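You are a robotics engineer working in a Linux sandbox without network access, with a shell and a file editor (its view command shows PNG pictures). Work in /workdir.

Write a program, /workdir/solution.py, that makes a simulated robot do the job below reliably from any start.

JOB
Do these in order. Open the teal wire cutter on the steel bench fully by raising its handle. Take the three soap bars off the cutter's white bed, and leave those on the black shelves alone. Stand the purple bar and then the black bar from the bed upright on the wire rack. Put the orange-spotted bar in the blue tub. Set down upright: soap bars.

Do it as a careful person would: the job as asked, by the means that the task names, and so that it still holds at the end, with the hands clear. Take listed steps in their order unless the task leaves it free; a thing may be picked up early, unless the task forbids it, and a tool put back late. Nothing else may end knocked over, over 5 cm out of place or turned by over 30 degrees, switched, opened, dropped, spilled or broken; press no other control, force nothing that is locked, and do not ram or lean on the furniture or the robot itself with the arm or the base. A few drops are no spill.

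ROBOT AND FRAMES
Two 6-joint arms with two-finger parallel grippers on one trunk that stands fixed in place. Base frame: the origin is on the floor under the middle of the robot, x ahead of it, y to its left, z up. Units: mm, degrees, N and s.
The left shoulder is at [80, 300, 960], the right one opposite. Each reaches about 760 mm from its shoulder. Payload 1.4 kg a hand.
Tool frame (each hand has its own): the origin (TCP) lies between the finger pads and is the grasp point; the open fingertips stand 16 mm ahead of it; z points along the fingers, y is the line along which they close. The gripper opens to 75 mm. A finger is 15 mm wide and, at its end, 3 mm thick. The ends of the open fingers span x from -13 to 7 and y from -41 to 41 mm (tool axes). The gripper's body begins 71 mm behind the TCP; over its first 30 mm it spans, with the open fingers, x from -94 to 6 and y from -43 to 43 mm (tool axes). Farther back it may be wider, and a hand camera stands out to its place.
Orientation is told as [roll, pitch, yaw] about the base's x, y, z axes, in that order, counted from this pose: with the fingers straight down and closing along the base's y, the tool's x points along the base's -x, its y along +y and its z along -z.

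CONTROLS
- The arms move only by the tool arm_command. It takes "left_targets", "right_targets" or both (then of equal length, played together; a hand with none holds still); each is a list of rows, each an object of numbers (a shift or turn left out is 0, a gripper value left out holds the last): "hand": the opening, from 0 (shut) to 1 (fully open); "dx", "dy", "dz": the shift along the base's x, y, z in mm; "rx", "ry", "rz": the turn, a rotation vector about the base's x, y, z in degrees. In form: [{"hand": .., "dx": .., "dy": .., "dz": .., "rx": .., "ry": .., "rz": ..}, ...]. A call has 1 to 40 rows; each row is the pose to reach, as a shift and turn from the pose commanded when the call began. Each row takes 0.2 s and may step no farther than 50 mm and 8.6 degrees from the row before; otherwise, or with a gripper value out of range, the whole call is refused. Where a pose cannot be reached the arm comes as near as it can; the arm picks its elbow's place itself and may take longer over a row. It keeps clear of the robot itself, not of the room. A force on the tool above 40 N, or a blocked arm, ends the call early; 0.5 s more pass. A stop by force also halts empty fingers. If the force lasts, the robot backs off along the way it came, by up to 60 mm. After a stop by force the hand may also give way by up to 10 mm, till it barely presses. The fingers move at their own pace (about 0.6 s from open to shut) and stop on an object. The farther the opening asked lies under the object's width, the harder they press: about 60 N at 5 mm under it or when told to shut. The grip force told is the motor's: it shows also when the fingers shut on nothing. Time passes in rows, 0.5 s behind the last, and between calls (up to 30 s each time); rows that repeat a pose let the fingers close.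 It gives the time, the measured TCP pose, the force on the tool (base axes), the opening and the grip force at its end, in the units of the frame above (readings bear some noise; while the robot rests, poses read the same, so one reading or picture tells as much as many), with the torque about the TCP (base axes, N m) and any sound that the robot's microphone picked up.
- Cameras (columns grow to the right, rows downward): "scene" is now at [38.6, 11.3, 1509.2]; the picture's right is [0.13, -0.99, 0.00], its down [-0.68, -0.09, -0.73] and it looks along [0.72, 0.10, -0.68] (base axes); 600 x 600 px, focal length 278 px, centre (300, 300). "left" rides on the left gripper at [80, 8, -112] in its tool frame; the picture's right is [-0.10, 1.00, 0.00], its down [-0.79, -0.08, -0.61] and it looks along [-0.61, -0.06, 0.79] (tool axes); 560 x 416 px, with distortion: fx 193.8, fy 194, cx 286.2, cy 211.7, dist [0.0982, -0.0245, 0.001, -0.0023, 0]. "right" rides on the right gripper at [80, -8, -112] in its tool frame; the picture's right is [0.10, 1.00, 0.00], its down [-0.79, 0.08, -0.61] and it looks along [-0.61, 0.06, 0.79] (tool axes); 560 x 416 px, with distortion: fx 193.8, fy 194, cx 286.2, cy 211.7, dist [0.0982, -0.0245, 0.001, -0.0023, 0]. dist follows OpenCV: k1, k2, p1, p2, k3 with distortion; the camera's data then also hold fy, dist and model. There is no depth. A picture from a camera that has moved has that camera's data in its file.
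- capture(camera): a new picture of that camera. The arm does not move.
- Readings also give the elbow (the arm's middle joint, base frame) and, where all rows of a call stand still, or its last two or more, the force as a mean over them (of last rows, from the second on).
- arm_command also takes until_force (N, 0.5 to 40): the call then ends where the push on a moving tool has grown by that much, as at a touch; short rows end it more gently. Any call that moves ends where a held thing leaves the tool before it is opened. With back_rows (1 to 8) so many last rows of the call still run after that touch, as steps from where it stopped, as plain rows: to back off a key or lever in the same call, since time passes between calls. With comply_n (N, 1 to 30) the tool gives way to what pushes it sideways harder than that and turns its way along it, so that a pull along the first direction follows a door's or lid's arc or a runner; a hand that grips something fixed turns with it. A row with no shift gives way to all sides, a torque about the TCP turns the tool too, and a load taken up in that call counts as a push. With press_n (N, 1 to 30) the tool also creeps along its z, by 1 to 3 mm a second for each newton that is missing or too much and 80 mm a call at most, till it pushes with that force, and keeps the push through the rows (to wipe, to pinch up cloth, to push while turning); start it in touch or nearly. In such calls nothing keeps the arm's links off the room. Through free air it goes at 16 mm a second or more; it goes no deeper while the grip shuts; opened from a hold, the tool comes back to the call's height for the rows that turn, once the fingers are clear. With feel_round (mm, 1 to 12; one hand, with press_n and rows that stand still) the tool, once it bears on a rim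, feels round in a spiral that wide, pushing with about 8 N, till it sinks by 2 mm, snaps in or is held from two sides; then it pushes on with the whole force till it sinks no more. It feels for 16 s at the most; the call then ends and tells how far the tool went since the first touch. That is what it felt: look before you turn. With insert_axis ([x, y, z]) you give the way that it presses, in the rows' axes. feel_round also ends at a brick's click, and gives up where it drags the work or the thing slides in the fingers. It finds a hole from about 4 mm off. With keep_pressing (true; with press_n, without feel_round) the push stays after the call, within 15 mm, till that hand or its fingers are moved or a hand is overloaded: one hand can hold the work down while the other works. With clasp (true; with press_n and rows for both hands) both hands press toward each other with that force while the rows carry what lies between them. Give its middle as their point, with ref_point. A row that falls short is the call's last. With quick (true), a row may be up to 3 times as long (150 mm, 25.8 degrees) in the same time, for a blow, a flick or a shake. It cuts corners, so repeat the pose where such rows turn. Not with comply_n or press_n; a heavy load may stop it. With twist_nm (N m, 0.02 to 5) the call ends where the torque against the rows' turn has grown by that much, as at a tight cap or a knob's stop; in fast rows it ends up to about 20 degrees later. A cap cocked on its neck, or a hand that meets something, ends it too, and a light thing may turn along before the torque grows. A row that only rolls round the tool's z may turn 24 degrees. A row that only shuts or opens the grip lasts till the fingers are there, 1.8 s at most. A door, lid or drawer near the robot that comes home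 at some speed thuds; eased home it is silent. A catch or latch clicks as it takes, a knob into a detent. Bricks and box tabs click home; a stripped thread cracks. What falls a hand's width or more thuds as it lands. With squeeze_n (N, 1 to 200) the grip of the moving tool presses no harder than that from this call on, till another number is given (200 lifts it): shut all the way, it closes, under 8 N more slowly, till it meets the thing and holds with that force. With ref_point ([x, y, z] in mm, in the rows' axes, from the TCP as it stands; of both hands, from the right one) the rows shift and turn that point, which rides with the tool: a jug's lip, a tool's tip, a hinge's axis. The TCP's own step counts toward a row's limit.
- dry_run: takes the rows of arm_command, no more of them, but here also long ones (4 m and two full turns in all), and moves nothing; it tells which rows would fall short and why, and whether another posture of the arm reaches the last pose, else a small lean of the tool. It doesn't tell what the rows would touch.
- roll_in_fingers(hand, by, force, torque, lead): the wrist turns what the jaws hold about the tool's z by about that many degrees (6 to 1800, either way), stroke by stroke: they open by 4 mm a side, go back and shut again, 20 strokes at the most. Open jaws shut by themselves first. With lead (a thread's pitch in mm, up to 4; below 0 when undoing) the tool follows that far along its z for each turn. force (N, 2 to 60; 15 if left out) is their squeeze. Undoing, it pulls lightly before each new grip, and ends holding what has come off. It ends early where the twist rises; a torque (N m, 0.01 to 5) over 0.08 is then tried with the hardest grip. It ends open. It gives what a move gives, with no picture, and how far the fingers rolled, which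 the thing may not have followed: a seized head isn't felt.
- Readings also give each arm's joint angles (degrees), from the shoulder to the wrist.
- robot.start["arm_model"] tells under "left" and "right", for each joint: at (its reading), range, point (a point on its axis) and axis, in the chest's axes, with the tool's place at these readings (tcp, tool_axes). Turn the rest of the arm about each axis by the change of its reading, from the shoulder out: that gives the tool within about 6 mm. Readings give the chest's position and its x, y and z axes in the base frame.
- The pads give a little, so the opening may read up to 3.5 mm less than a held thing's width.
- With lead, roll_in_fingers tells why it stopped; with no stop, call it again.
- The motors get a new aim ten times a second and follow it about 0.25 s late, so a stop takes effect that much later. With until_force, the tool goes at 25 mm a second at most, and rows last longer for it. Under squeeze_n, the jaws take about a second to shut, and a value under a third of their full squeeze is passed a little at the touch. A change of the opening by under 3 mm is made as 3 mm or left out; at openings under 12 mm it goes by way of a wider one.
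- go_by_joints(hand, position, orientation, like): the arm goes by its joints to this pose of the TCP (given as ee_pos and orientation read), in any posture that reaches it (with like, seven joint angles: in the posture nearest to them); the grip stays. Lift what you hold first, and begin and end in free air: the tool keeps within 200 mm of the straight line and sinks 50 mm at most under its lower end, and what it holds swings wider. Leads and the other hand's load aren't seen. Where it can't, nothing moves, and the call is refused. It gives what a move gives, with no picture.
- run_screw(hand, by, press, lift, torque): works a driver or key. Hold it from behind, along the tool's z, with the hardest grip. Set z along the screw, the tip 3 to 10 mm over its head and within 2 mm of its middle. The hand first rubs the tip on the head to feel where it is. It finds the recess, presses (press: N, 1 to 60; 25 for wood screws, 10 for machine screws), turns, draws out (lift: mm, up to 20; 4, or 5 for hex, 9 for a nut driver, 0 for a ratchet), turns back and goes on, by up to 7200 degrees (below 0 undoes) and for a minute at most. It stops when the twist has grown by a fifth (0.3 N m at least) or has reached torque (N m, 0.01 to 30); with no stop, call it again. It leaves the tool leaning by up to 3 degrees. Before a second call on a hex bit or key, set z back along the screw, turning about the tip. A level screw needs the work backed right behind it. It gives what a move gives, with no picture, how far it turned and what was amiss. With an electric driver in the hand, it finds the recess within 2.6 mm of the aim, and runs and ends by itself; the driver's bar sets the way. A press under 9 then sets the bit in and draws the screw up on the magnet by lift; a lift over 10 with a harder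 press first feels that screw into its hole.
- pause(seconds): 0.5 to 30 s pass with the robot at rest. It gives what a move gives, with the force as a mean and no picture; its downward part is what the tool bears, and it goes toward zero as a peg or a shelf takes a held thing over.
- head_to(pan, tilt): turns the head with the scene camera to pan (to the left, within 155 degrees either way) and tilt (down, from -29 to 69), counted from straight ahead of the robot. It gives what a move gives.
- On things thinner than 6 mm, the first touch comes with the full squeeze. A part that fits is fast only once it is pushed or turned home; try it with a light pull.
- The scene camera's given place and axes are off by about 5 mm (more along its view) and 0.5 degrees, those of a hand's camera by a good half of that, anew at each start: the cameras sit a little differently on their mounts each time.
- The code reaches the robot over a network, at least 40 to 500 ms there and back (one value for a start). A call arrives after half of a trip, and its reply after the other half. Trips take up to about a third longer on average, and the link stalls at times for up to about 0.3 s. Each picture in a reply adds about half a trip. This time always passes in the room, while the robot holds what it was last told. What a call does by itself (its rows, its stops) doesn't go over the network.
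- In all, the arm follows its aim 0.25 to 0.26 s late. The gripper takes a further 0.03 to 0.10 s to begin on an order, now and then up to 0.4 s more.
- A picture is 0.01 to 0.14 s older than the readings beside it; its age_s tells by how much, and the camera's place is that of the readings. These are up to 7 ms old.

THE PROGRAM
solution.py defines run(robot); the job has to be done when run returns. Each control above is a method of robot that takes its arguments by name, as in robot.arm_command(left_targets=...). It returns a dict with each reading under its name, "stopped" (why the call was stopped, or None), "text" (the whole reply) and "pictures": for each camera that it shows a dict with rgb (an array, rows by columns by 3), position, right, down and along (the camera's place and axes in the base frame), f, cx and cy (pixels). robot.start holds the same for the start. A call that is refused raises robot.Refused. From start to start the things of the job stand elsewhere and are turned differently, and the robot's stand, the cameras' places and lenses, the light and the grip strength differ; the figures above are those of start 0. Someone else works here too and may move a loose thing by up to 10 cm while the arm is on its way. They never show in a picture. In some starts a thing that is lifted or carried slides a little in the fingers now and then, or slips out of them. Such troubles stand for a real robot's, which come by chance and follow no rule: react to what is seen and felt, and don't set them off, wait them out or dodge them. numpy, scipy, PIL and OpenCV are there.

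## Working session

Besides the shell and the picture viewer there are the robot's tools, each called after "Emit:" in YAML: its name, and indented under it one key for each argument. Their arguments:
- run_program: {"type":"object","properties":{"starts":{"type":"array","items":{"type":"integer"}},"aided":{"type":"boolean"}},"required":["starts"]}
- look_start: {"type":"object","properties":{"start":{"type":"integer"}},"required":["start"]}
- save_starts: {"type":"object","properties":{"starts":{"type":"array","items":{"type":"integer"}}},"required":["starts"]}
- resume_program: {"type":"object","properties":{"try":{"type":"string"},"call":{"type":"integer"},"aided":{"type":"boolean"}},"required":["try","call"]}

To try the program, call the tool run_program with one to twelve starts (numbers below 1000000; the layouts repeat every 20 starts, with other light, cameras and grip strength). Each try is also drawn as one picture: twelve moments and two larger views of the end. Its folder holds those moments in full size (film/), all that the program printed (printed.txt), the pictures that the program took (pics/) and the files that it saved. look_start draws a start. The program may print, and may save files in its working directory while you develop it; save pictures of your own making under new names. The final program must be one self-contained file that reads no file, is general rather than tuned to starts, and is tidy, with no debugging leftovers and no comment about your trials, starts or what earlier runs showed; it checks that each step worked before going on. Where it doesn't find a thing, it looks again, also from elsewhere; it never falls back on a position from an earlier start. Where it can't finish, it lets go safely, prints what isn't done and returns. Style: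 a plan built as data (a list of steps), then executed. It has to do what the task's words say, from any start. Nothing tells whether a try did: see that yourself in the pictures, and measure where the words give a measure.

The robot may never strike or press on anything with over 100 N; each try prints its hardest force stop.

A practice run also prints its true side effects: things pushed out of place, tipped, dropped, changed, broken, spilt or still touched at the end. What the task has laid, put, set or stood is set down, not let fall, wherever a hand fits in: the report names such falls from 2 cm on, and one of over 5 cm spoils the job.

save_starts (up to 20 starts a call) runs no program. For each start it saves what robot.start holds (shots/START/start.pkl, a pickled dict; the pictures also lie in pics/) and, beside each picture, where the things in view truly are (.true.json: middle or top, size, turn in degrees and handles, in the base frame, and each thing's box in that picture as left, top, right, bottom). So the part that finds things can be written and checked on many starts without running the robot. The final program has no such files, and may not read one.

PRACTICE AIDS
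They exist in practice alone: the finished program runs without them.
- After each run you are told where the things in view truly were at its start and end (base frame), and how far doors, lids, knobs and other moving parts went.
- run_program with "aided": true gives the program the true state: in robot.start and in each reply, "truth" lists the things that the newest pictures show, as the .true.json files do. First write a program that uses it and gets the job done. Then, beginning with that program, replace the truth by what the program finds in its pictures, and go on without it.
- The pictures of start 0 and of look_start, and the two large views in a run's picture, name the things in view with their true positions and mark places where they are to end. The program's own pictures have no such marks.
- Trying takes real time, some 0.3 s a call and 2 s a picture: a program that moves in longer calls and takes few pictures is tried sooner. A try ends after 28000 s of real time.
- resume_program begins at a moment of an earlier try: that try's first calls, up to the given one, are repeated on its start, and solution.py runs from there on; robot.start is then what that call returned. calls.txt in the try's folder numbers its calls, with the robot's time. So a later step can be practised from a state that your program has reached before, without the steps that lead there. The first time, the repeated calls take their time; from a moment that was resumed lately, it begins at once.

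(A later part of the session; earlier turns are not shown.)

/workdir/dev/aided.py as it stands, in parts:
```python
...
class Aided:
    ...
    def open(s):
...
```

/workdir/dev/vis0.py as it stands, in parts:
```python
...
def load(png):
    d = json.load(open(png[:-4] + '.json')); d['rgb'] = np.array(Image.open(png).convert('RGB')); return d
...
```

```bash
cd /workdir && cat dev/vis0.py dev/fit0.py dev/mont.py dev/zoom.py dev/par.json; ls runs/006_start7 runs/006_start7/pics | head -80
```

```text
import json, math, glob, pickle
import numpy as np, cv2
from PIL import Image
from scipy.spatial.transform import Rotation as Rot
def rot(axis, deg):
    a = np.asarray(axis, float)
    return Rot.from_rotvec(a / np.linalg.norm(a) * math.radians(deg)).as_matrix()
def load(png):
    d = json.load(open(png[:-4] + '.json')); d['rgb'] = np.array(Image.open(png).convert('RGB')); return d
class View:
    def __init__(s, pic):
        s.f, s.cx, s.cy = pic['f'], pic['cx'], pic['cy']
        s.pos = np.array(pic['position'], float)
        R = np.array([pic['right'], pic['down'], pic['along']], float).T
        u, _, v = np.linalg.svd(R); s.R = u @ v
        s.rgb = pic['rgb']; s.valid = np.ones(s.rgb.shape[:2], bool)
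        if 'dist' in pic:
            K = np.array([[s.f, 0, s.cx], [0, pic['fy'], s.cy], [0, 0, 1]]); N = np.array([[s.f, 0, s.cx], [0, s.f, s.cy], [0, 0, 1]])
            mx, my = cv2.initUndistortRectifyMap(K, np.array(pic['dist'], float), None, N, s.rgb.shape[1::-1], cv2.CV_32FC1)
            h, w = s.valid.shape
            s.valid = (mx > 1) & (mx < w-2) & (my > 1) & (my < h-2)
            s.rgb = cv2.remap(s.rgb, mx, my, cv2.INTER_CUBIC)
    def project(s, P):
        c = (np.asarray(P) - s.pos) @ s.R
        z = np.maximum(c[..., 2], 1.0)
        return np.stack([s.f*c[..., 0]/z + s.cx, s.f*c[..., 1]/z + s.cy], -1)
    def ray(s, uv):
        uv = np.asarray(uv, float)
        d = np.stack([(uv[..., 0]-s.cx)/s.f, (uv[..., 1]-s.cy)/s.f, np.ones(uv.shape[:-1])], -1) @ s.R.T
        return d / np.linalg.norm(d, axis=-1, keepdims=True)
from vis0 import *
import itertools
PAR = dict(legy=177, legw=19, legz0=4, legz1=23, legx0=-258, crossx=-135, crossz0=4, bedx1=-22, bedy=183, bedz0=23, fx0=-137, fx1=-129, fz=63, backh=12.5, backy=187,
           pegu=181, pegw=0, pegh=12.5, pegy=189, hu=244.4, hw=68.2, hh=7.5, hy=185, su=215, sw=52, padx=-180)
def box(lo, hi, tag, R=np.eye(3), o=np.zeros(3)):
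    lo, hi = np.array(lo, float), np.array(hi, float)
    return (R @ ((lo+hi)/2) + o, np.abs(hi-lo)/2, R, tag)
def beam(a, b, h, tag):
    a, b = np.array(a, float), np.array(b, float); d = b-a; L = np.linalg.norm(d); d /= L
    R = np.array([d, [0, 1, 0], np.cross(d, [0, 1, 0])]).T
    return ((a+b)/2, np.array([L/2, h, h]), R, tag)
ARCH = [(0, 10), (0, 75), (12, 115), (45, 147), (90, 158), (135, 147), (168, 115), (180, 75), (180, 10)]
def cutter(p, ang):
    B = []
    for s in (-1, 1):
        y0, y1 = s*(p['legy']-p['legw']/2), s*(p['legy']+p['legw']/2)
        B.append(box((p['legx0'], y0, p['legz0']), (10, y1, p['legz1']), 'teal'))
        B.append(box((-265, y0, p['legz0']), (p['legx0'], y1, p['legz1']), 'black'))
        B.append(box((p['padx']-6, s*(p['legy']-7), p['legz1']), (p['padx']+6, s*(p['legy']+7), p['legz1']+5), 'black'))
    B.append(box((p['crossx'], -p['legy'], p['crossz0']), (p['crossx']+19, p['legy'], p['legz1']), 'teal'))
    B.append(box((p['fx1'], -p['bedy'], p['bedz0']), (p['bedx1'], p['bedy'], 33), 'white'))
    B.append(box((p['fx0'], -p['bedy'], p['bedz0']), (p['fx1'], p['bedy'], p['fz']), 'white'))
    R = rot([0, 1, 0], ang); o = np.array([0, 0, 41.0])
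    mv = lambda u, y, w: R @ np.array([-u, y, w]) + o
    B.append(box((-p['backh'], -p['backy'], -p['backh']), (p['backh'], p['backy'], p['backh']), 'teal', R, o))
    B.append(box((-p['pegu']-p['pegh'], -p['pegy'], p['pegw']-p['pegh']), (-p['pegu']+p['pegh'], p['pegy'], p['pegw']+p['pegh']), 'teal', R, o))
    B.append(box((-p['hu']-p['hh'], -p['hy'], p['hw']-p['hh']), (-p['hu']+p['hh'], p['hy'], p['hw']+p['hh']), 'teal', R, o))
    B.append(box((-220, -148, 12), (-170, 158, 26), 'metal', R, o))
    for s in (-1, 1):
        y = s*(p['hy']-p['hh'])
        B.append(beam(mv(p['pegu'], y, p['hw']), mv(p['hu'], y, p['hw']), p['hh'], 'teal'))
        for a, b in zip(ARCH, ARCH[1:]): B.append(beam(mv(a[0], y, a[1]), mv(b[0], y, b[1]), 10, 'round'))
    return B
def shift(B, o, yaw=0):
    Z = rot([0, 0, 1], yaw)
    return [(Z @ c + o, h, Z @ R, t) for c, h, R, t in B]
SIGNS = np.array(list(itertools.product((-1, 1), repeat=3)), float)
EDGES = [(i, j) for i in range(8) for j in range(i) if bin(i ^ j).count('1') == 1]
def corners(b): return b[0] + (SIGNS*b[1]) @ b[2].T
def cast(B, eye, D):
    C = np.array([b[0] for b in B]); H = np.array([b[1] for b in B]); R = np.array([b[2] for b in B])
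    o = np.einsum('bi,bij->bj', eye - C, R); d = np.einsum('ni,bij->nbj', D, R)
    d = np.where(np.abs(d) < 1e-9, 1e-9, d)
    t1, t2 = (-H - o)/d, (H - o)/d
    a, b = np.minimum(t1, t2).max(2), np.maximum(t1, t2).min(2)
    t = np.where((a <= b) & (a > 0), a, np.inf)
    k = t.argmin(1); t = t.min(1)
    return np.where(np.isfinite(t), k, -1), t
def tealness(rgb):
    c = cv2.GaussianBlur(rgb.astype(np.float32), (0, 0), 0.7)
    r, g, b = c[..., 0], c[..., 1], c[..., 2]
    return np.clip(np.minimum(g - r, 2.5*(g - b) + 0.5*(g - r)), 0, None) / (np.sqrt(g + 10)*3.5)
def draw(v, B, out=None, k=2, pts=None):
    im = cv2.resize(v.rgb, None, fx=k, fy=k, interpolation=cv2.INTER_CUBIC)
    for b in B:
        c = corners(b)
        for i, j in EDGES:
            P = np.linspace(c[i], c[j], max(2, int(np.linalg.norm(c[i]-c[j])/3)))
            D = P - v.pos; L = np.linalg.norm(D, axis=1); _, t = cast(B, v.pos, D/L[:, None])
            ok = (t > L - 1) & (D @ v.R[:, 2] > 20)
            for u in v.project(P[ok]):
                if np.abs(u).max() < 2000: cv2.circle(im, tuple(((u+.5)*k-.5).round().astype(int).tolist()), 0, (255, 0, 0) if b[3] != 'round' else (255, 200, 0))
    if pts is not None:
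        for u in pts: cv2.circle(im, tuple(((u+.5)*k-.5).round().astype(int).tolist()), 1, (0, 0, 255))
    if v.rgb.shape[0] == 416: im = im[::-1, ::-1]
    return np.ascontiguousarray(im)
def tile(ims, cols, out):
    h = max(i.shape[0] for i in ims); w = max(i.shape[1] for i in ims)
    W = np.zeros((h*((len(ims)+cols-1)//cols), w*cols, 3), np.uint8)
    for k, i in enumerate(ims):
        if i.ndim == 2: i = np.dstack([i]*3)
        W[k//cols*h:k//cols*h+i.shape[0], k % cols*w:k % cols*w+i.shape[1]] = i
    Image.fromarray(W).save(out)

FINGER = [(2, 0, 19), (2, 3, 19), (-8, 0, 17), (-8, 3, 17), (-22, 0, 6), (-57, 0, -40), (-57, 0, -68), (-57, 27, -68), (3, 0, -68), (3, 27, -68), (0, 27, -42)]
def grip_mask(v, hand, width, grow=7):
    s = 1 if hand == 'left' else -1
    t = View(dict(f=v.f, cx=v.cx, cy=v.cy, position=[80, 8*s, -112], right=[-0.098*s, 0.9952, 0], down=[-0.7864, -0.0775*s, -0.6124], along=[-0.6099, -0.06*s, 0.7906], rgb=v.rgb))
    F = np.array(FINGER, float) + (0, width/2, 0)
    hulls = [F, F*(1, -1, 1), corners(box((-60, -43, -92), (6, 43, -62), '')), corners(box((-60, -30, -150), (-14, 30, -90), ''))]
    m = np.zeros(v.valid.shape, np.uint8)
    for H in hulls: cv2.fillConvexPoly(m, cv2.convexHull(t.project(H).round().astype(np.int32)), 1)
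    return cv2.dilate(m, cv2.getStructuringElement(cv2.MORPH_ELLIPSE, (2*grow+1,)*2)) > 0
def sample(img, uv):
    sh = uv.shape[:-1]; u = uv.reshape(-1, 2).astype(np.float32)
    n = len(u); pad = (-n) % 1000
    u = np.vstack([u, np.zeros((pad, 2), np.float32)]).reshape(-1, 1000, 2)
    return cv2.remap(img, u, None, cv2.INTER_LINEAR, borderValue=0).reshape(-1)[:n].reshape(sh)
def coarse(v, B):
    T = np.clip((tealness(v.rgb) - 0.25)/0.25, 0, 1).astype(np.float32)
    S = cv2.GaussianBlur((T - 0.4)*v.valid, (0, 0), 2).astype(np.float32)
    g = np.stack(np.meshgrid(np.arange(0, 560, 4), np.arange(0, 416, 4)), -1)
    D = v.ray(g).reshape(-1, 3); k, _ = cast(B, v.pos, D)
    teal = np.array([b[3] in ('teal', 'round') for b in B] + [False])[k]
    pts = D[teal] @ v.R
    if len(pts) > 900: pts = pts[np.random.default_rng(0).choice(len(pts), 900, replace=False)]
    G = np.array(list(itertools.product(np.arange(-9, 9.1, 1), np.arange(-9, 9.1, 1), np.arange(-6, 6.1, 2))))
    Rs = Rot.from_rotvec(np.radians(G)).as_matrix()
    c = np.einsum('ni,gij->gnj', pts, Rs)
    sc = sample(S, v.f*c[..., :2]/c[..., 2:] + (v.cx, v.cy)).mean(1) - 0.0003*(G**2).sum(1)
    v.R = v.R @ Rs[sc.argmax()].T
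    return G[sc.argmax()], sc.max()
def edge_points(v, B, step=7):
    out = []
    for n, b in enumerate(B):
        if b[3] not in ('teal', 'white'): continue
        e = (v.pos - b[0]) @ b[2]
        for i, j in EDGES:
            ax = [a for a in range(3) if SIGNS[i][a] == SIGNS[j][a]]
            front = [e[a]*SIGNS[i][a] > b[1][a] for a in ax]
            if front[0] == front[1]: continue
            L = np.linalg.norm((SIGNS[i]-SIGNS[j])*b[1]); m = int(L/step)
            for t in (np.arange(m)+.5)/max(m, 1): out.append((n, *(SIGNS[i]*(1-t) + SIGNS[j]*t), *(SIGNS[j]-SIGNS[i])/2))
    out = np.array(out); idx = out[:, 0].astype(int); loc = out[:, 1:4]
    P = place(B, idx, loc); R = np.array([b[2] for b in B])[idx]
    uv = v.project(P); tg = v.project(P + np.einsum('nij,nj->ni', R, out[:, 4:])) - uv
    nrm = tg[:, ::-1]*(1, -1) / (np.linalg.norm(tg, axis=1, keepdims=True) + 1e-9)
    cen = v.project(place(B, idx, loc*(1 - 0.3*(1-np.abs(out[:, 4:])))))
    nrm *= np.sign(((uv - cen)*nrm).sum(1))[:, None]
    ki, _ = cast(B, v.pos, v.ray(uv - nrm*0.7)); ko, to = cast(B, v.pos, v.ray(uv + nrm*2.5))
    tags = np.array([b[3] for b in B] + ['none'])
    tin, tout = tags[ki], tags[ko]
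    dist = np.linalg.norm(P - v.pos, axis=1)
    val = v.valid.astype(np.float32)
    ok = (ki == idx) & ((P - v.pos) @ v.R[:, 2] > 30) & (sample(val, uv + nrm*3) > .99) & (sample(val, uv - nrm*3) > .99)
    ok &= np.where(tin == 'teal', np.isin(tout, ('none', 'white', 'black')), np.isin(tout, ('teal',)) & (to > dist - 2) | (tout == 'none') & EXTRA[0])
    sign = np.where(tin == 'teal', 1.0, np.where(tout == 'teal', -1.0, 0.0))
    return idx[ok], loc[ok], uv[ok], nrm[ok], sign[ok]
EXTRA = [False]
def place(B, idx, loc):
    C = np.array([b[0] for b in B])[idx]; H = np.array([b[1] for b in B])[idx]; R = np.array([b[2] for b in B])[idx]
    return C + np.einsum('nij,nj->ni', R, loc*H)
def match(v, B, reach):
    idx, loc, uv, nrm, sign = edge_points(v, B)
    s = np.arange(-reach-1, reach+1.01, 0.5)
    at = uv[:, None] + nrm[:, None]*s[None, :, None]
    pr = sample(v.teal, at)*sign[:, None]
    if EXTRA[0]:
        L = np.log(cv2.GaussianBlur(v.rgb.astype(np.float32).mean(2), (0, 0), .7) + 20)
        pr = np.where(sign[:, None] == 0, sample(L, at), pr)
    g = (pr[:, :-4] - pr[:, 4:]) * (sample(v.valid.astype(np.float32), at)[:, 2:-2] > .99); s = s[2:-2]
    k = (g*(1 - 0.5*(s/reach)**2)).argmax(1); n = np.arange(len(k))
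    km, kp = np.maximum(k-1, 0), np.minimum(k+1, len(s)-1)
    a, b, c = g[n, km], g[n, k], g[n, kp]
    off = s[k] + 0.5*np.clip(0.5*(a-c)/np.minimum(a-2*b+c, -1e-6), -1, 1)
    ok = b > 0.1
    return idx[ok], loc[ok], (uv + nrm*off[:, None])[ok], nrm[ok], np.minimum(b[ok]/0.4, 1), len(idx)
def soft(e, c): return np.sign(e)*c*np.sqrt(np.log1p((e/c)**2))
def moved(v, pos0, R0, x):
    v.pos = pos0 + x[:3]; v.R = Rot.from_rotvec(np.radians(x[3:6])).as_matrix() @ R0
def refine(v, B, pos0, R0, sp=8, sr=4, reaches=(10, 7, 5, 3, 2.5)):
    from scipy.optimize import least_squares
    v.teal = tealness(v.rgb).astype(np.float32)
    x = np.r_[v.pos - pos0, np.degrees(Rot.from_matrix(v.R @ R0.T).as_rotvec())]
    for reach in reaches:
        idx, loc, tgt, nrm, w, n = match(v, B, reach); P = place(B, idx, loc)
        def res(x):
            moved(v, pos0, R0, x)
            return np.r_[soft(((v.project(P) - tgt)*nrm).sum(1), max(0.8, reach/3))*w*0.4, x[:3]/sp, x[3:]/sr]
        x = least_squares(res, x).x
        moved(v, pos0, R0, x)
    e = ((v.project(P) - tgt)*nrm).sum(1)
    return x, n, (np.abs(e) < 1.2).sum()/n, tgt
import sys
from PIL import Image, ImageDraw
def mont(files, out, cols=2, scale=1.0, flip=True):
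    ims=[]
    for f in files:
        im=Image.open(f).convert('RGB') if isinstance(f,str) else Image.fromarray(f)
        if flip and im.size==(560,416): im=im.rotate(180)
        im=im.resize((int(im.width*scale),int(im.height*scale)),Image.LANCZOS)
        if isinstance(f,str): ImageDraw.Draw(im).text((3,3),'/'.join(f.split('/')[-3::2]),fill=(255,0,0))
        ims.append(im)
    w=max(i.width for i in ims);h=max(i.height for i in ims)
    W=Image.new('RGB',(w*cols,h*((len(ims)+cols-1)//cols)))
    for k,i in enumerate(ims): W.paste(i,((k%cols)*w,(k//cols)*h))
    W.save(out)
if __name__=='__main__':
    mont(sys.argv[3:],'pics/m.png',int(sys.argv[1]),float(sys.argv[2]))
import sys; sys.path.insert(0,'dev')
from vis0 import *
def zoom(png,x0,y0,x1,y1,k,out):
    v=View(load(png)); im=v.rgb[::-1,::-1] if v.rgb.shape[0]==416 else v.rgb
    im=cv2.resize(np.ascontiguousarray(im[y0:y1,x0:x1]),None,fx=k,fy=k,interpolation=cv2.INTER_CUBIC)
    for x in range((x0//20+1)*20,x1,20):
        X=int((x-x0+.5)*k); cv2.line(im,(X,0),(X,8),(255,0,0)); cv2.putText(im,str(x),(X-12,20),0,0.4,(255,0,0))
    for y in range((y0//20+1)*20,y1,20):
        Y=int((y-y0+.5)*k); cv2.line(im,(0,Y),(8,Y),(255,0,0)); cv2.putText(im,str(y),(10,Y+4),0,0.4,(255,0,0))
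    Image.fromarray(im).save(out)
if __name__=='__main__':
    a=sys.argv; zoom(a[1],*map(int,a[2:7]),a[7])
{"legy": 175.14460723055228, "legw": 25.39881204381799, "legz0": 5.803612142667766, "legz1": 21.813267607168655, "legx0": -257.68033268472396, "crossx": -137.96446514152277, "crossz0": 9.220349516995766, "bedx1": -18.035901563438816, "bedy": 181.34257021449687, "bedz0": 23.75022766379626, "fx0": -137.70753209879584, "fx1": -129.679211880996, "fz": 63.52343401306329, "backh": 12.080801101972904, "backy": 190.01421362496856, "pegu": 179.65701922913047, "pegw": 0.4223510211830088, "pegh": 11.81428703948603, "pegy": 181.72219950048859, "hu": 244.4, "hw": 68.2, "hh": 6.19309225776605, "hy": 173.37741202141729, "su": 215, "sw": 52, "padx": -180}runs/006_start7:
calls.txt
film
film.png
log.pkl
pics
printed.txt
solution.py

runs/006_start7/pics:
000_left.json
000_left.png
000_right.json
000_right.png
000_scene.json
000_scene.png
007_scene.json
007_scene.png
011_left.json
011_left.png
016_scene.json
016_scene.png
019_scene.json
019_scene.png
028_scene.json
028_scene.png
031_left.json
031_left.png
033_left.json
033_left.png
035_left.json
035_left.png
040_left.json
040_left.png
043_left.json
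043_left.png
044_scene.json
044_scene.png
047_left.json
047_left.png
051_left.json
051_left.png
055_scene.json
055_scene.png
058_right.json
058_right.png
060_right.json
060_right.png
062_right.json
062_right.png
067_right.json
067_right.png
070_right.json
070_right.png
071_scene.json
071_scene.png
074_right.json
074_right.png
078_right.json
078_right.png
082_scene.json
082_scene.png
085_left.json
085_left.png
087_left.json
087_left.png
089_left.json
089_left.png
094_left.json
094_left.png
097_left.json
097_left.png
098_scene.json
098_scene.png
101_left.json
101_left.png
105_left.json
105_left.png
109_scene.json
109_scene.png
```

View /workdir/start0/pics/000_scene.png

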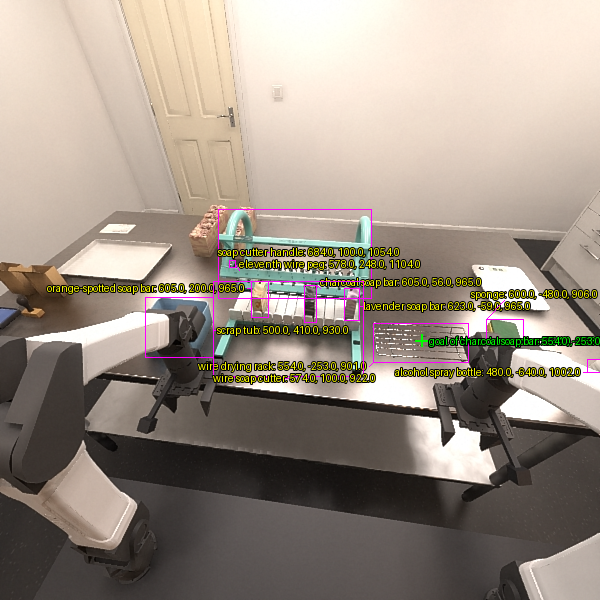

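```bash
cd /workdir && python3 dev/mont.py 3 1.0 runs/006_start7/pics/{011,031,033,035,040,043,047,051,058}_*.png && cat runs/006_start7/printed.txt | head -70
```

```text
handle left [ 30.  10.  90. -90.  -5.] 8.4 72.0 8.042469024658203
at left [ 685.  227. 1167.] e [-4.8 -2.1  5. ] w 46.0  
grip left [ 685.  226. 1178.] e [-4.9 -2.8 16. ] w 20.8  
to 72 is 72.4 left [ 774.  228. 1234.] e [-10.5  -1.4  49.1] w 18.2  
rel left [ 781.  226. 1211.] e [0. 0. 0.] w 46.0  
angle 73.2
pre nudge left [ 750.  221. 1167.] e [ -0.4  -2.4 -17.4] w 9.8  
nudge 76 left [ 786.  228. 1197.] e [ 0.6  1.5 12. ] w 9.5  
angle 86.0
purple plan 20.2 left tilt 70 z 21.0 bench [510. -25. 931.] 180.0
at left [702.  42. 985.] e [ 0.1 -2.6  0.3] w 74.8  
grip left [702.  43. 986.] e [ 0.3 -2.3  0.8] w 27.2  
lift left [ 707.   44. 1014.] e [0. 0. 0.] w 27.2 out of reach 
exit left [ 609.   48. 1031.] e [-3.5  2.6 -0.2] w 27.2  
    inhand lifted [  4.   3. -21.] tilt 7 w 27.2 53.9
    inhand preplace [  5.   6. -19.] tilt 8 w 27.2 54.0
near left [505. -24. 987.] e [-1.9  1.1 19.3] w 27.2  
down 0.2 left [505. -24. 952.] e [-2.6  0.6 20.2] w 27.2  
    inhand down [  5.   6. -18.] tilt 6 w 27.2 54.3
    foot [890.0, 978.0]
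purple ends [ 1. 10.  1.] 0 [890.0, 973.0]
purple plan 4.4 right tilt 60 z 14.0 rack [ 657. -169.  953.] -129.0
at right [508. -15. 943.] e [-0.9 -0.3 -1.6] w 75.0  
grip right [509. -15. 943.] e [ 0.4 -0.3 -1.1] w 27.2  
lift right [505. -17. 983.] e [-3.5 -2.  -9.6] w 27.2  
exit right [509. -14. 994.] e [0.9 1.1 1.8] w 27.2  
    inhand lifted [  3.  -2. -12.] tilt 2 w 27.2 54.5
    inhand preplace [  2.   4. -13.] tilt 3 w 27.2 54.0
near right [ 656. -172.  977.] e [ 0.5 -0.3 -5.6] w 27.2  
down 0.5 right [ 662. -169.  967.] e [ 6.1  2.4 20.5] w 27.2  
    inhand down [  4.   3. -13.] tilt 1 w 27.2 53.6
    foot [912.0, 996.0]
purple ends [8. 3. 0.] 0 [912.0, 995.0]
black plan 15.6 left tilt 65 z 13.0 bench [510. -25. 931.] 180.0
at left [702. 154. 982.] e [-0.2 -1.   4.6] w 75.0  
grip left [702. 154. 982.] e [ 0.1 -1.1  4.9] w 27.5  
lift left [ 701.  154. 1028.] e [-3.6 -0.5  4.8] w 27.2  
exit left [ 614.  158. 1012.] e [  1.5   3.4 -11.1] w 27.2  
    inhand lifted [  3.   3. -17.] tilt 6 w 27.2 53.4
    inhand preplace [  5.   6. -16.] tilt 6 w 27.2 53.9
near left [508. -23. 963.] e [0.5 2.  3.1] w 27.2  
down 4.6 left [513. -28. 949.] e [ 5.9 -3.3 24.6] w 27.2  
    inhand down [  5.   5. -15.] tilt 4 w 27.2 54.1
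    foot [890.0, 978.0]
black ends [9. 3. 1.] 0 [890.0, 973.0]
black plan 5.2 right tilt 60 z 14.0 rack [ 657. -169.  953.] -129.0
at right [514. -22. 941.] e [-2.3 -0.2 -3.7] w 75.0  
grip right [515. -21. 941.] e [-1.4  1.1 -3.1] w 27.2  
lift right [514. -22. 983.] e [-2.7 -0.1 -9.8] w 27.2  
exit right [516. -22. 995.] e [-0.7  0.   2.7] w 27.2  
    inhand lifted [  4.   0. -10.] tilt 2 w 27.2 54.0
    inhand preplace [  4.   7. -12.] tilt 2 w 27.2 53.6
near right [ 662. -166. 1047.] e [ 6.5  5.9 64.3] w 27.2  
down 75.5 right [ 670. -160. 1042.] e [14.6 11.3 95.5] w 27.2  
   MOVED lavender soap bar ([667.0, -166.0, 954.0], 140.0) [681.0, -162.0, 953.0] 141.0 0 down
   MOVED racktop ([711.0, -159.0, 912.0], 11.0) [715.0, -158.0, 912.0] 11.0 None down
   MOVED wire drying rack ([711.0, -159.0, 901.0], 11.0) [715.0, -158.0, 901.0] 11.0 0 down
    inhand down [ 4.  6. -5.] tilt 5 w 27.2 54.1
    foot [995.0, 1080.0]
   MOVED charcoal soap bar ([674.0, -154.0, 1037.0], 142.0) [681.0, -150.0, 1037.0] 140.0 0 after
black ends [24. 19. 84.] 0 [995.0, 1079.0]
Traceback (most recent call last):
  File "solution.py", line 604, in run
    if s.move(n, goal): break
       ~~~~~~^^^^^^^^^
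  File "solution.py", line 555, in move
```

View /workdir/pics/m.png

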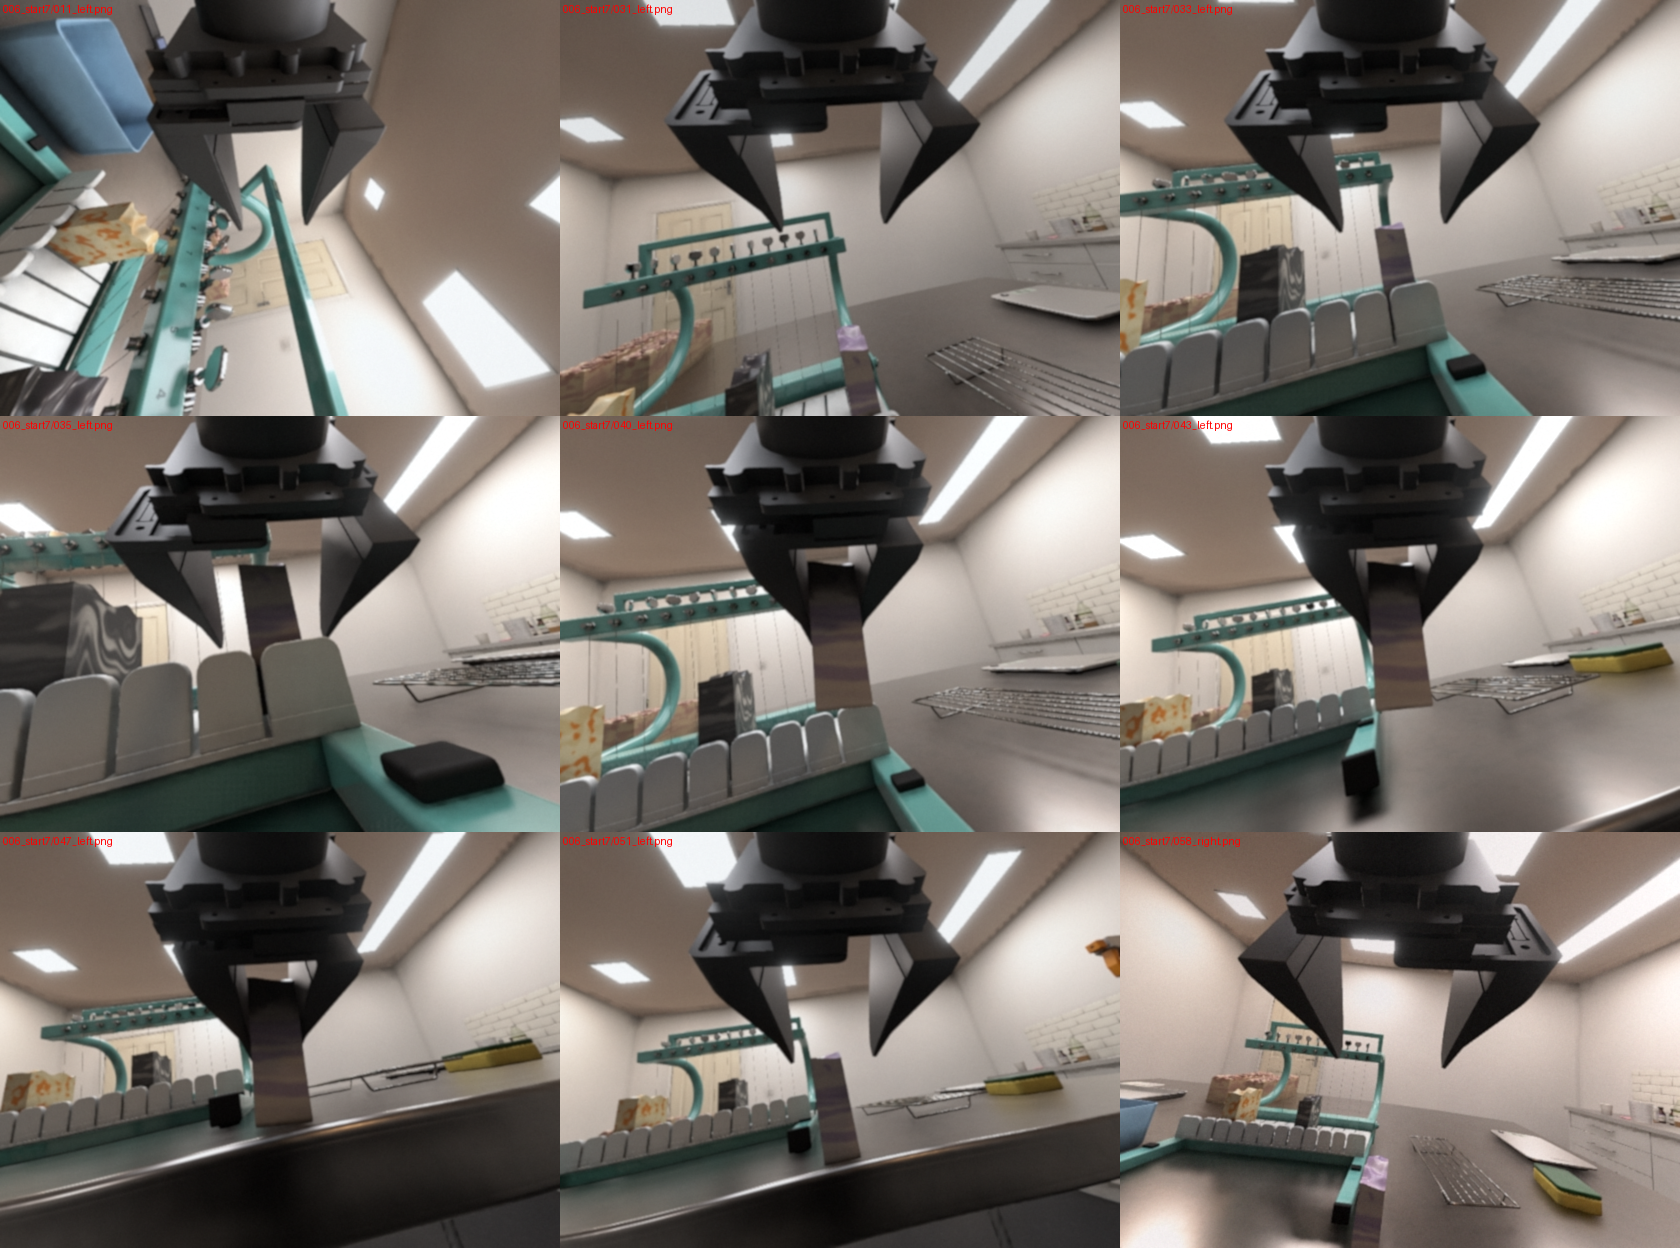

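```bash
cd /workdir && python3 - <<'E'
import sys; sys.path.insert(0,'dev')
from PIL import Image
fs=['runs/006_start7/pics/007_scene.png','runs/006_start7/pics/028_scene.png','runs/006_start7/pics/055_scene.png','runs/006_start7/pics/082_scene.png']
import glob
a=sorted(glob.glob('runs/006_start1/pics/*scene.png')); b=sorted(glob.glob('runs/006_start6/pics/*scene.png'));c=sorted(glob.glob('runs/005_start0/pics/*scene.png'))
print(a,b,c)
fs+=[a[1],a[-1],b[1],c[-1]]
W=Image.new('RGB',(1800,4*420))
for k,f in enumerate(fs):
    im=Image.open(f).convert('RGB').crop((130,180,490,348)).resize((900,420),Image.LANCZOS)
    W.paste(im,((k%2)*900,(k//2)*420))
W.save('pics/m.png')
E
```

```text
['runs/006_start1/pics/000_scene.png', 'runs/006_start1/pics/005_scene.png', 'runs/006_start1/pics/014_scene.png', 'runs/006_start1/pics/017_scene.png', 'runs/006_start1/pics/021_scene.png', 'runs/006_start1/pics/037_scene.png', 'runs/006_start1/pics/048_scene.png', 'runs/006_start1/pics/064_scene.png', 'runs/006_start1/pics/075_scene.png'] ['runs/006_start6/pics/000_scene.png', 'runs/006_start6/pics/005_scene.png', 'runs/006_start6/pics/014_scene.png', 'runs/006_start6/pics/017_scene.png', 'runs/006_start6/pics/025_scene.png'] ['runs/005_start0/pics/000_scene.png', 'runs/005_start0/pics/008_scene.png', 'runs/005_start0/pics/016_scene.png', 'runs/005_start0/pics/018_scene.png', 'runs/005_start0/pics/020_scene.png', 'runs/005_start0/pics/022_scene.png', 'runs/005_start0/pics/028_scene.png', 'runs/005_start0/pics/032_scene.png', 'runs/005_start0/pics/044_scene.png', 'runs/005_start0/pics/058_scene.png', 'runs/005_start0/pics/064_scene.png', 'runs/005_start0/pics/076_scene.png', 'runs/005_start0/pics/089_scene.png', 'runs/005_start0/pics/095_scene.png', 'runs/005_start0/pics/106_scene.png', 'runs/005_start0/pics/118_scene.png']
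```

View /workdir/pics/m.png

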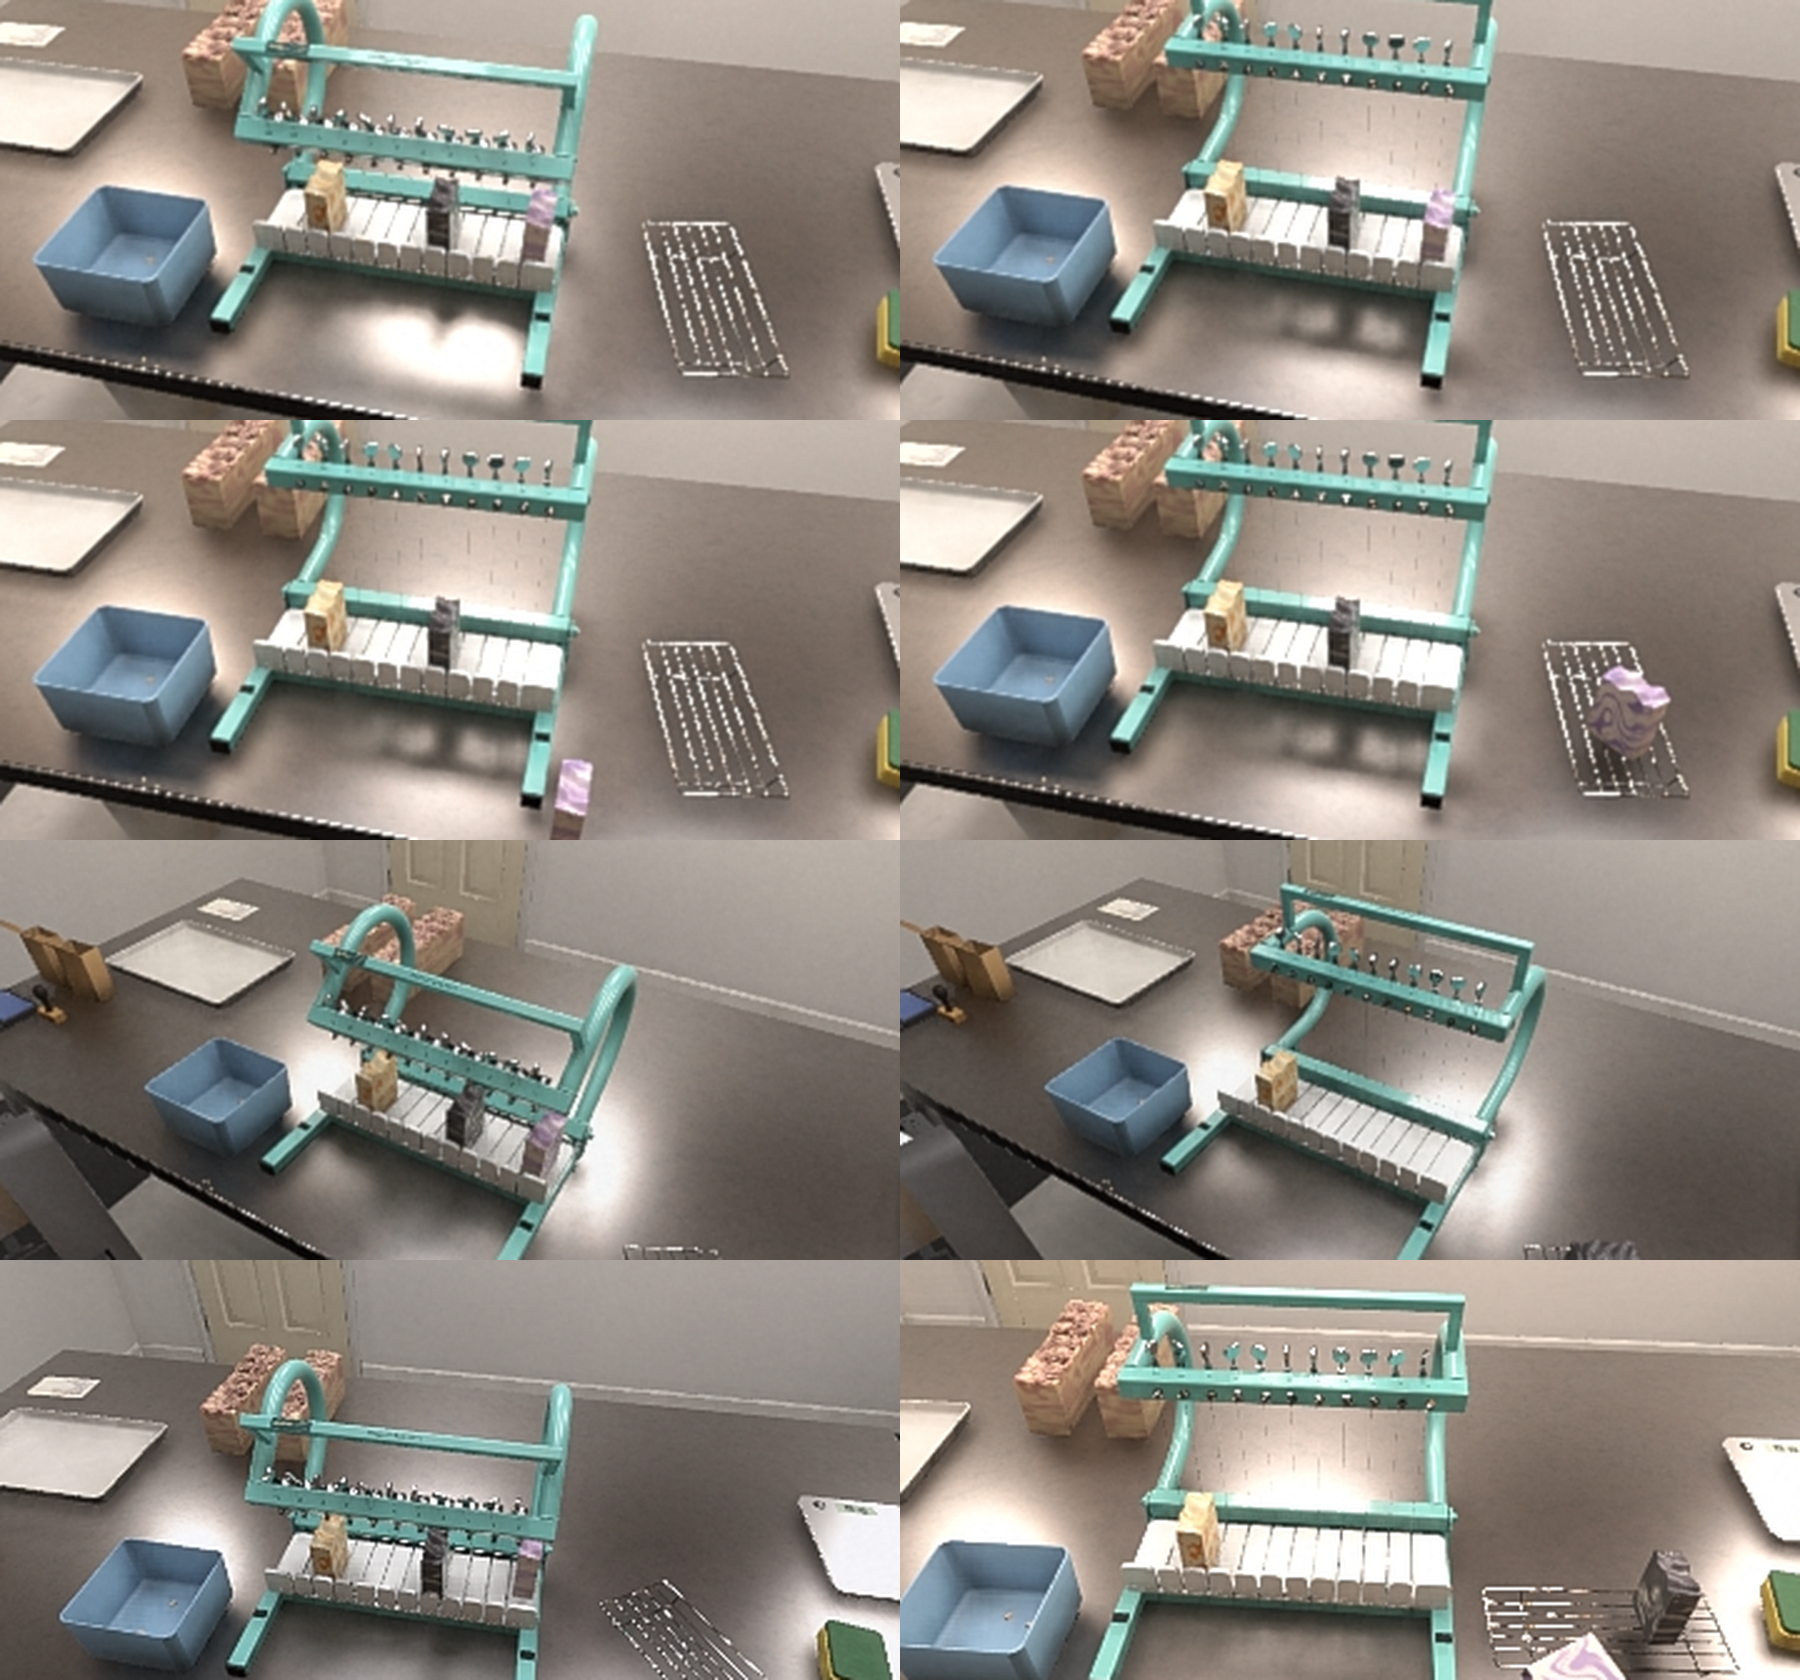

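```bash
cd /workdir && python3 - <<'E'
import sys,pickle; sys.path.insert(0,'dev')
import numpy as np
from PIL import Image
for r in ('006_start7','006_start1','006_start6'):
    L=pickle.load(open(f'runs/{r}/log.pkl','rb'))
    for e in L:
        if e['tag'].startswith('handle'):
            rd=e['reading']; h='left'
            print(r,e['tag'],e['T']['soap cutter handle']['now'],{k:v for k,v in rd.items() if ('ee_pos' in k or 'orient' in k or 'force' in k or 'torque' in k or 'joint' in k or 'reach' in k or k=='stopped') and (k.startswith('left') or k=='stopped')} if r!='x' else '')
    print(L[1]['T']['soap cutter handle'])
fs=['runs/006_start7/pics/016_scene.png','runs/006_start7/pics/019_scene.png','runs/006_start1/pics/014_scene.png','runs/006_start6/pics/014_scene.png']
W=Image.new('RGB',(1600,1200))
for k,f in enumerate(fs):
    im=Image.open(f).convert('RGB').crop((130,120,430,345)).resize((800,600),Image.LANCZOS)
    W.paste(im,((k%2)*800,(k//2)*600))
W.save('pics/m.png')
E
head -12 runs/006_start1/printed.txt; head -12 runs/006_start6/printed.txt
```

```text
006_start7 handle_pre 50.0 {'stopped': None, 'left_ee_pos': [620.4, 218.5, 1168.0], 'left_orientation': [-90.3, -0.2, 99.8], 'left_wrist_force': [-0.5, 0.6, 3.0], 'left_wrist_torque': [0.05, 0.13, 0.01], 'left_finger_force': 0.0, 'left_joint angles': [9.7, 11.7, 0.0, 103.8, -25.8, 109.6, 89.7], "left joints allow a turn about the tool's z of": [200.0, -20.0]}
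006_start7 handle 72.4 {'stopped': None, 'left_ee_pos': [773.9, 227.7, 1233.6], 'left_orientation': [-97.2, 5.3, 100.3], 'left_wrist_force': [-11.3, 0.7, 0.2], 'left_wrist_torque': [-0.43, -0.36, 0.15], 'left_finger_force': 53.8, 'left_joint angles': [6.3, 56.4, 0.0, 25.6, 0.5, 107.1, 93.2], "left joints allow a turn about the tool's z of": [10.0, -20.0]}
006_start7 handle2 73.2 {'stopped': None, 'left_ee_pos': [721.6, 220.4, 1155.6], 'left_orientation': [-89.2, -0.2, 100.2], 'left_wrist_force': [11.9, -0.9, 2.0], 'left_wrist_torque': [0.0, 0.1, -0.05], 'left_finger_force': 0.0, 'left_joint angles': [7.6, 34.4, 0.0, 73.6, -17.2, 107.8, 90.0], "left joints allow a turn about the tool's z of": [200.0, -20.0]}
{'name': 'soap cutter handle', 'centre': [784.0, 200.0, 1054.0], 'handles': [[695.0, 200.0, 1162.0]], 'moves': 'turns', 'axis': [0.0, 1.0, 0.0], 'pivot': [800.0, 200.0, 931.0], 'now': 50.0, 'shut_open': [0.0, 74.0]}
006_start1 handle_pre 50.0 {'stopped': None, 'left_ee_pos': [482.6, 231.6, 1172.7], 'left_orientation': [79.6, -0.1, -90.2], 'left_wrist_force': [0.3, 1.0, -0.5], 'left_wrist_torque': [-0.06, 0.02, -0.03], 'left_finger_force': 0.1, 'left_joint angles': [23.4, -13.8, 0.0, 117.3, -2.3, 112.8, -85.5], "left joints allow a turn about the tool's z of": [30.0, -200.0]}
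006_start1 handle 83.8 {'stopped': None, 'left_ee_pos': [697.9, 229.7, 1191.6], 'left_orientation': [82.6, 0.8, -89.7], 'left_wrist_force': [-7.6, 2.4, -4.9], 'left_wrist_torque': [0.21, -0.4, 0.05], 'left_finger_force': 57.2, 'left_joint angles': [13.7, 33.3, 0.0, 61.0, 3.4, 103.9, -88.9], "left joints allow a turn about the tool's z of": [30.0, -200.0]}
006_start1 handle2 86.0 {'stopped': None, 'left_ee_pos': [635.0, 229.4, 1191.6], 'left_orientation': [80.5, 0.4, -90.2], 'left_wrist_force': [5.6, -0.6, 2.4], 'left_wrist_torque': [0.05, 0.01, -0.05], 'left_finger_force': 0.1, 'left_joint angles': [15.5, 18.1, 0.0, 81.0, 0.8, 105.2, -87.8], "left joints allow a turn about the tool's z of": [30.0, -200.0]}
{'name': 'soap cutter handle', 'centre': [634.0, 350.0, 1054.0], 'handles': [[545.0, 350.0, 1162.0]], 'moves': 'turns', 'axis': [0.0, 1.0, 0.0], 'pivot': [650.0, 350.0, 931.0], 'now': 50.0, 'shut_open': [0.0, 74.0]}
006_start6 handle_pre 50.0 {'stopped': None, 'left_ee_pos': [480.1, 60.8, 1178.1], 'left_orientation': [-80.3, 0.2, 89.9], 'left_wrist_force': [-0.5, 1.9, 0.9], 'left_wrist_torque': [0.04, 0.07, -0.06], 'left_finger_force': 0.1, 'left_joint angles': [37.2, -4.9, 0.0, 109.1, -2.1, 126.4, 97.5], "left joints allow a turn about the tool's z of": [210.0, -20.0]}
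006_start6 handle 84.4 {'stopped': None, 'left_ee_pos': [700.4, 59.3, 1194.4], 'left_orientation': [-83.1, 2.4, 90.6], 'left_wrist_force': [-11.8, 4.3, -7.1], 'left_wrist_torque': [-0.2, -0.36, -0.03], 'left_finger_force': 59.1, 'left_joint angles': [22.6, 42.3, 0.0, 46.0, 9.2, 112.7, 95.4], "left joints allow a turn about the tool's z of": [30.0, -20.0]}
006_start6 handle2 74.9 {'stopped': None, 'left_ee_pos': [639.7, 60.9, 1196.5], 'left_orientation': [-84.4, 3.1, 89.4], 'left_wrist_force': [11.2, -3.2, 4.2], 'left_wrist_torque': [0.07, -0.14, -0.25], 'left_finger_force': 0.1, 'left_joint angles': [24.9, 25.1, 0.0, 74.3, -3.3, 113.9, 95.6], "left joints allow a turn about the tool's z of": [210.0, -20.0]}
{'name': 'soap cutter handle', 'centre': [634.0, 150.0, 1054.0], 'handles': [[545.0, 150.0, 1162.0]], 'moves': 'turns', 'axis': [0.0, 1.0, 0.0], 'pivot': [650.0, 150.0, 931.0], 'now': 50.0, 'shut_open': [0.0, 74.0]}
handle left [-120.    0.   80.   90.    4.] 38.4 85.0 10.075445175170898
at left [ 546.  231. 1160.] e [-3.   0.8 -0.9] w 46.0  
grip left [ 547.  230. 1172.] e [-1.9  0.5 11.1] w 19.4  
to 85 is 83.8 left [ 698.  230. 1192.] e [-2.7 -0.3 11.9] w 16.3  
rel left [ 698.  229. 1202.] e [-3.  -1.1 22. ] w 46.2  
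angle 86.0
angle 86.0
purple plan 0.2 left tilt 55 z 14.0 rack [373. -74. 953.] 118.0
at left [549. 196. 975.] e [-3.5  1.4 -2.3] w 75.0  
grip left [551. 196. 977.] e [-1.8  1.1 -0.9] w 27.3  
lift left [ 551.  196. 1022.] e [-3.9  1.3 -2.1] w 27.3  
exit left [ 464.  196. 1028.] e [1.4 1.1 4.4] w 27.3  
handle left [-90.   0.  80. -90.   4.] 38.4 85.0 10.075445175170898
at left [ 546.   59. 1164.] e [-3.1 -0.7  2.7] w 46.1  
grip left [ 547.   59. 1176.] e [-1.7 -1.4 14.4] w 19.7  
to 85 is 84.4 left [ 700.   59. 1194.] e [-0.2 -0.7 14.7] w 16.3  
rel left [ 700.   59. 1207.] e [0. 0. 0.] w 46.1  
angle 74.9
pre nudge left [ 656.   64. 1199.] e [-1.6  4.  11.9] w 18.7  
nudge 85 left [ 678.   62. 1196.] e [ 3.1  1.6 12. ] w 18.2  
travel left [ 534.  175. 1208.] e [0. 0. 0.] w 9.8 stopped in row 6 (left hand): the held thing left the tool;  
angle 55.3
Traceback (most recent call last):
```

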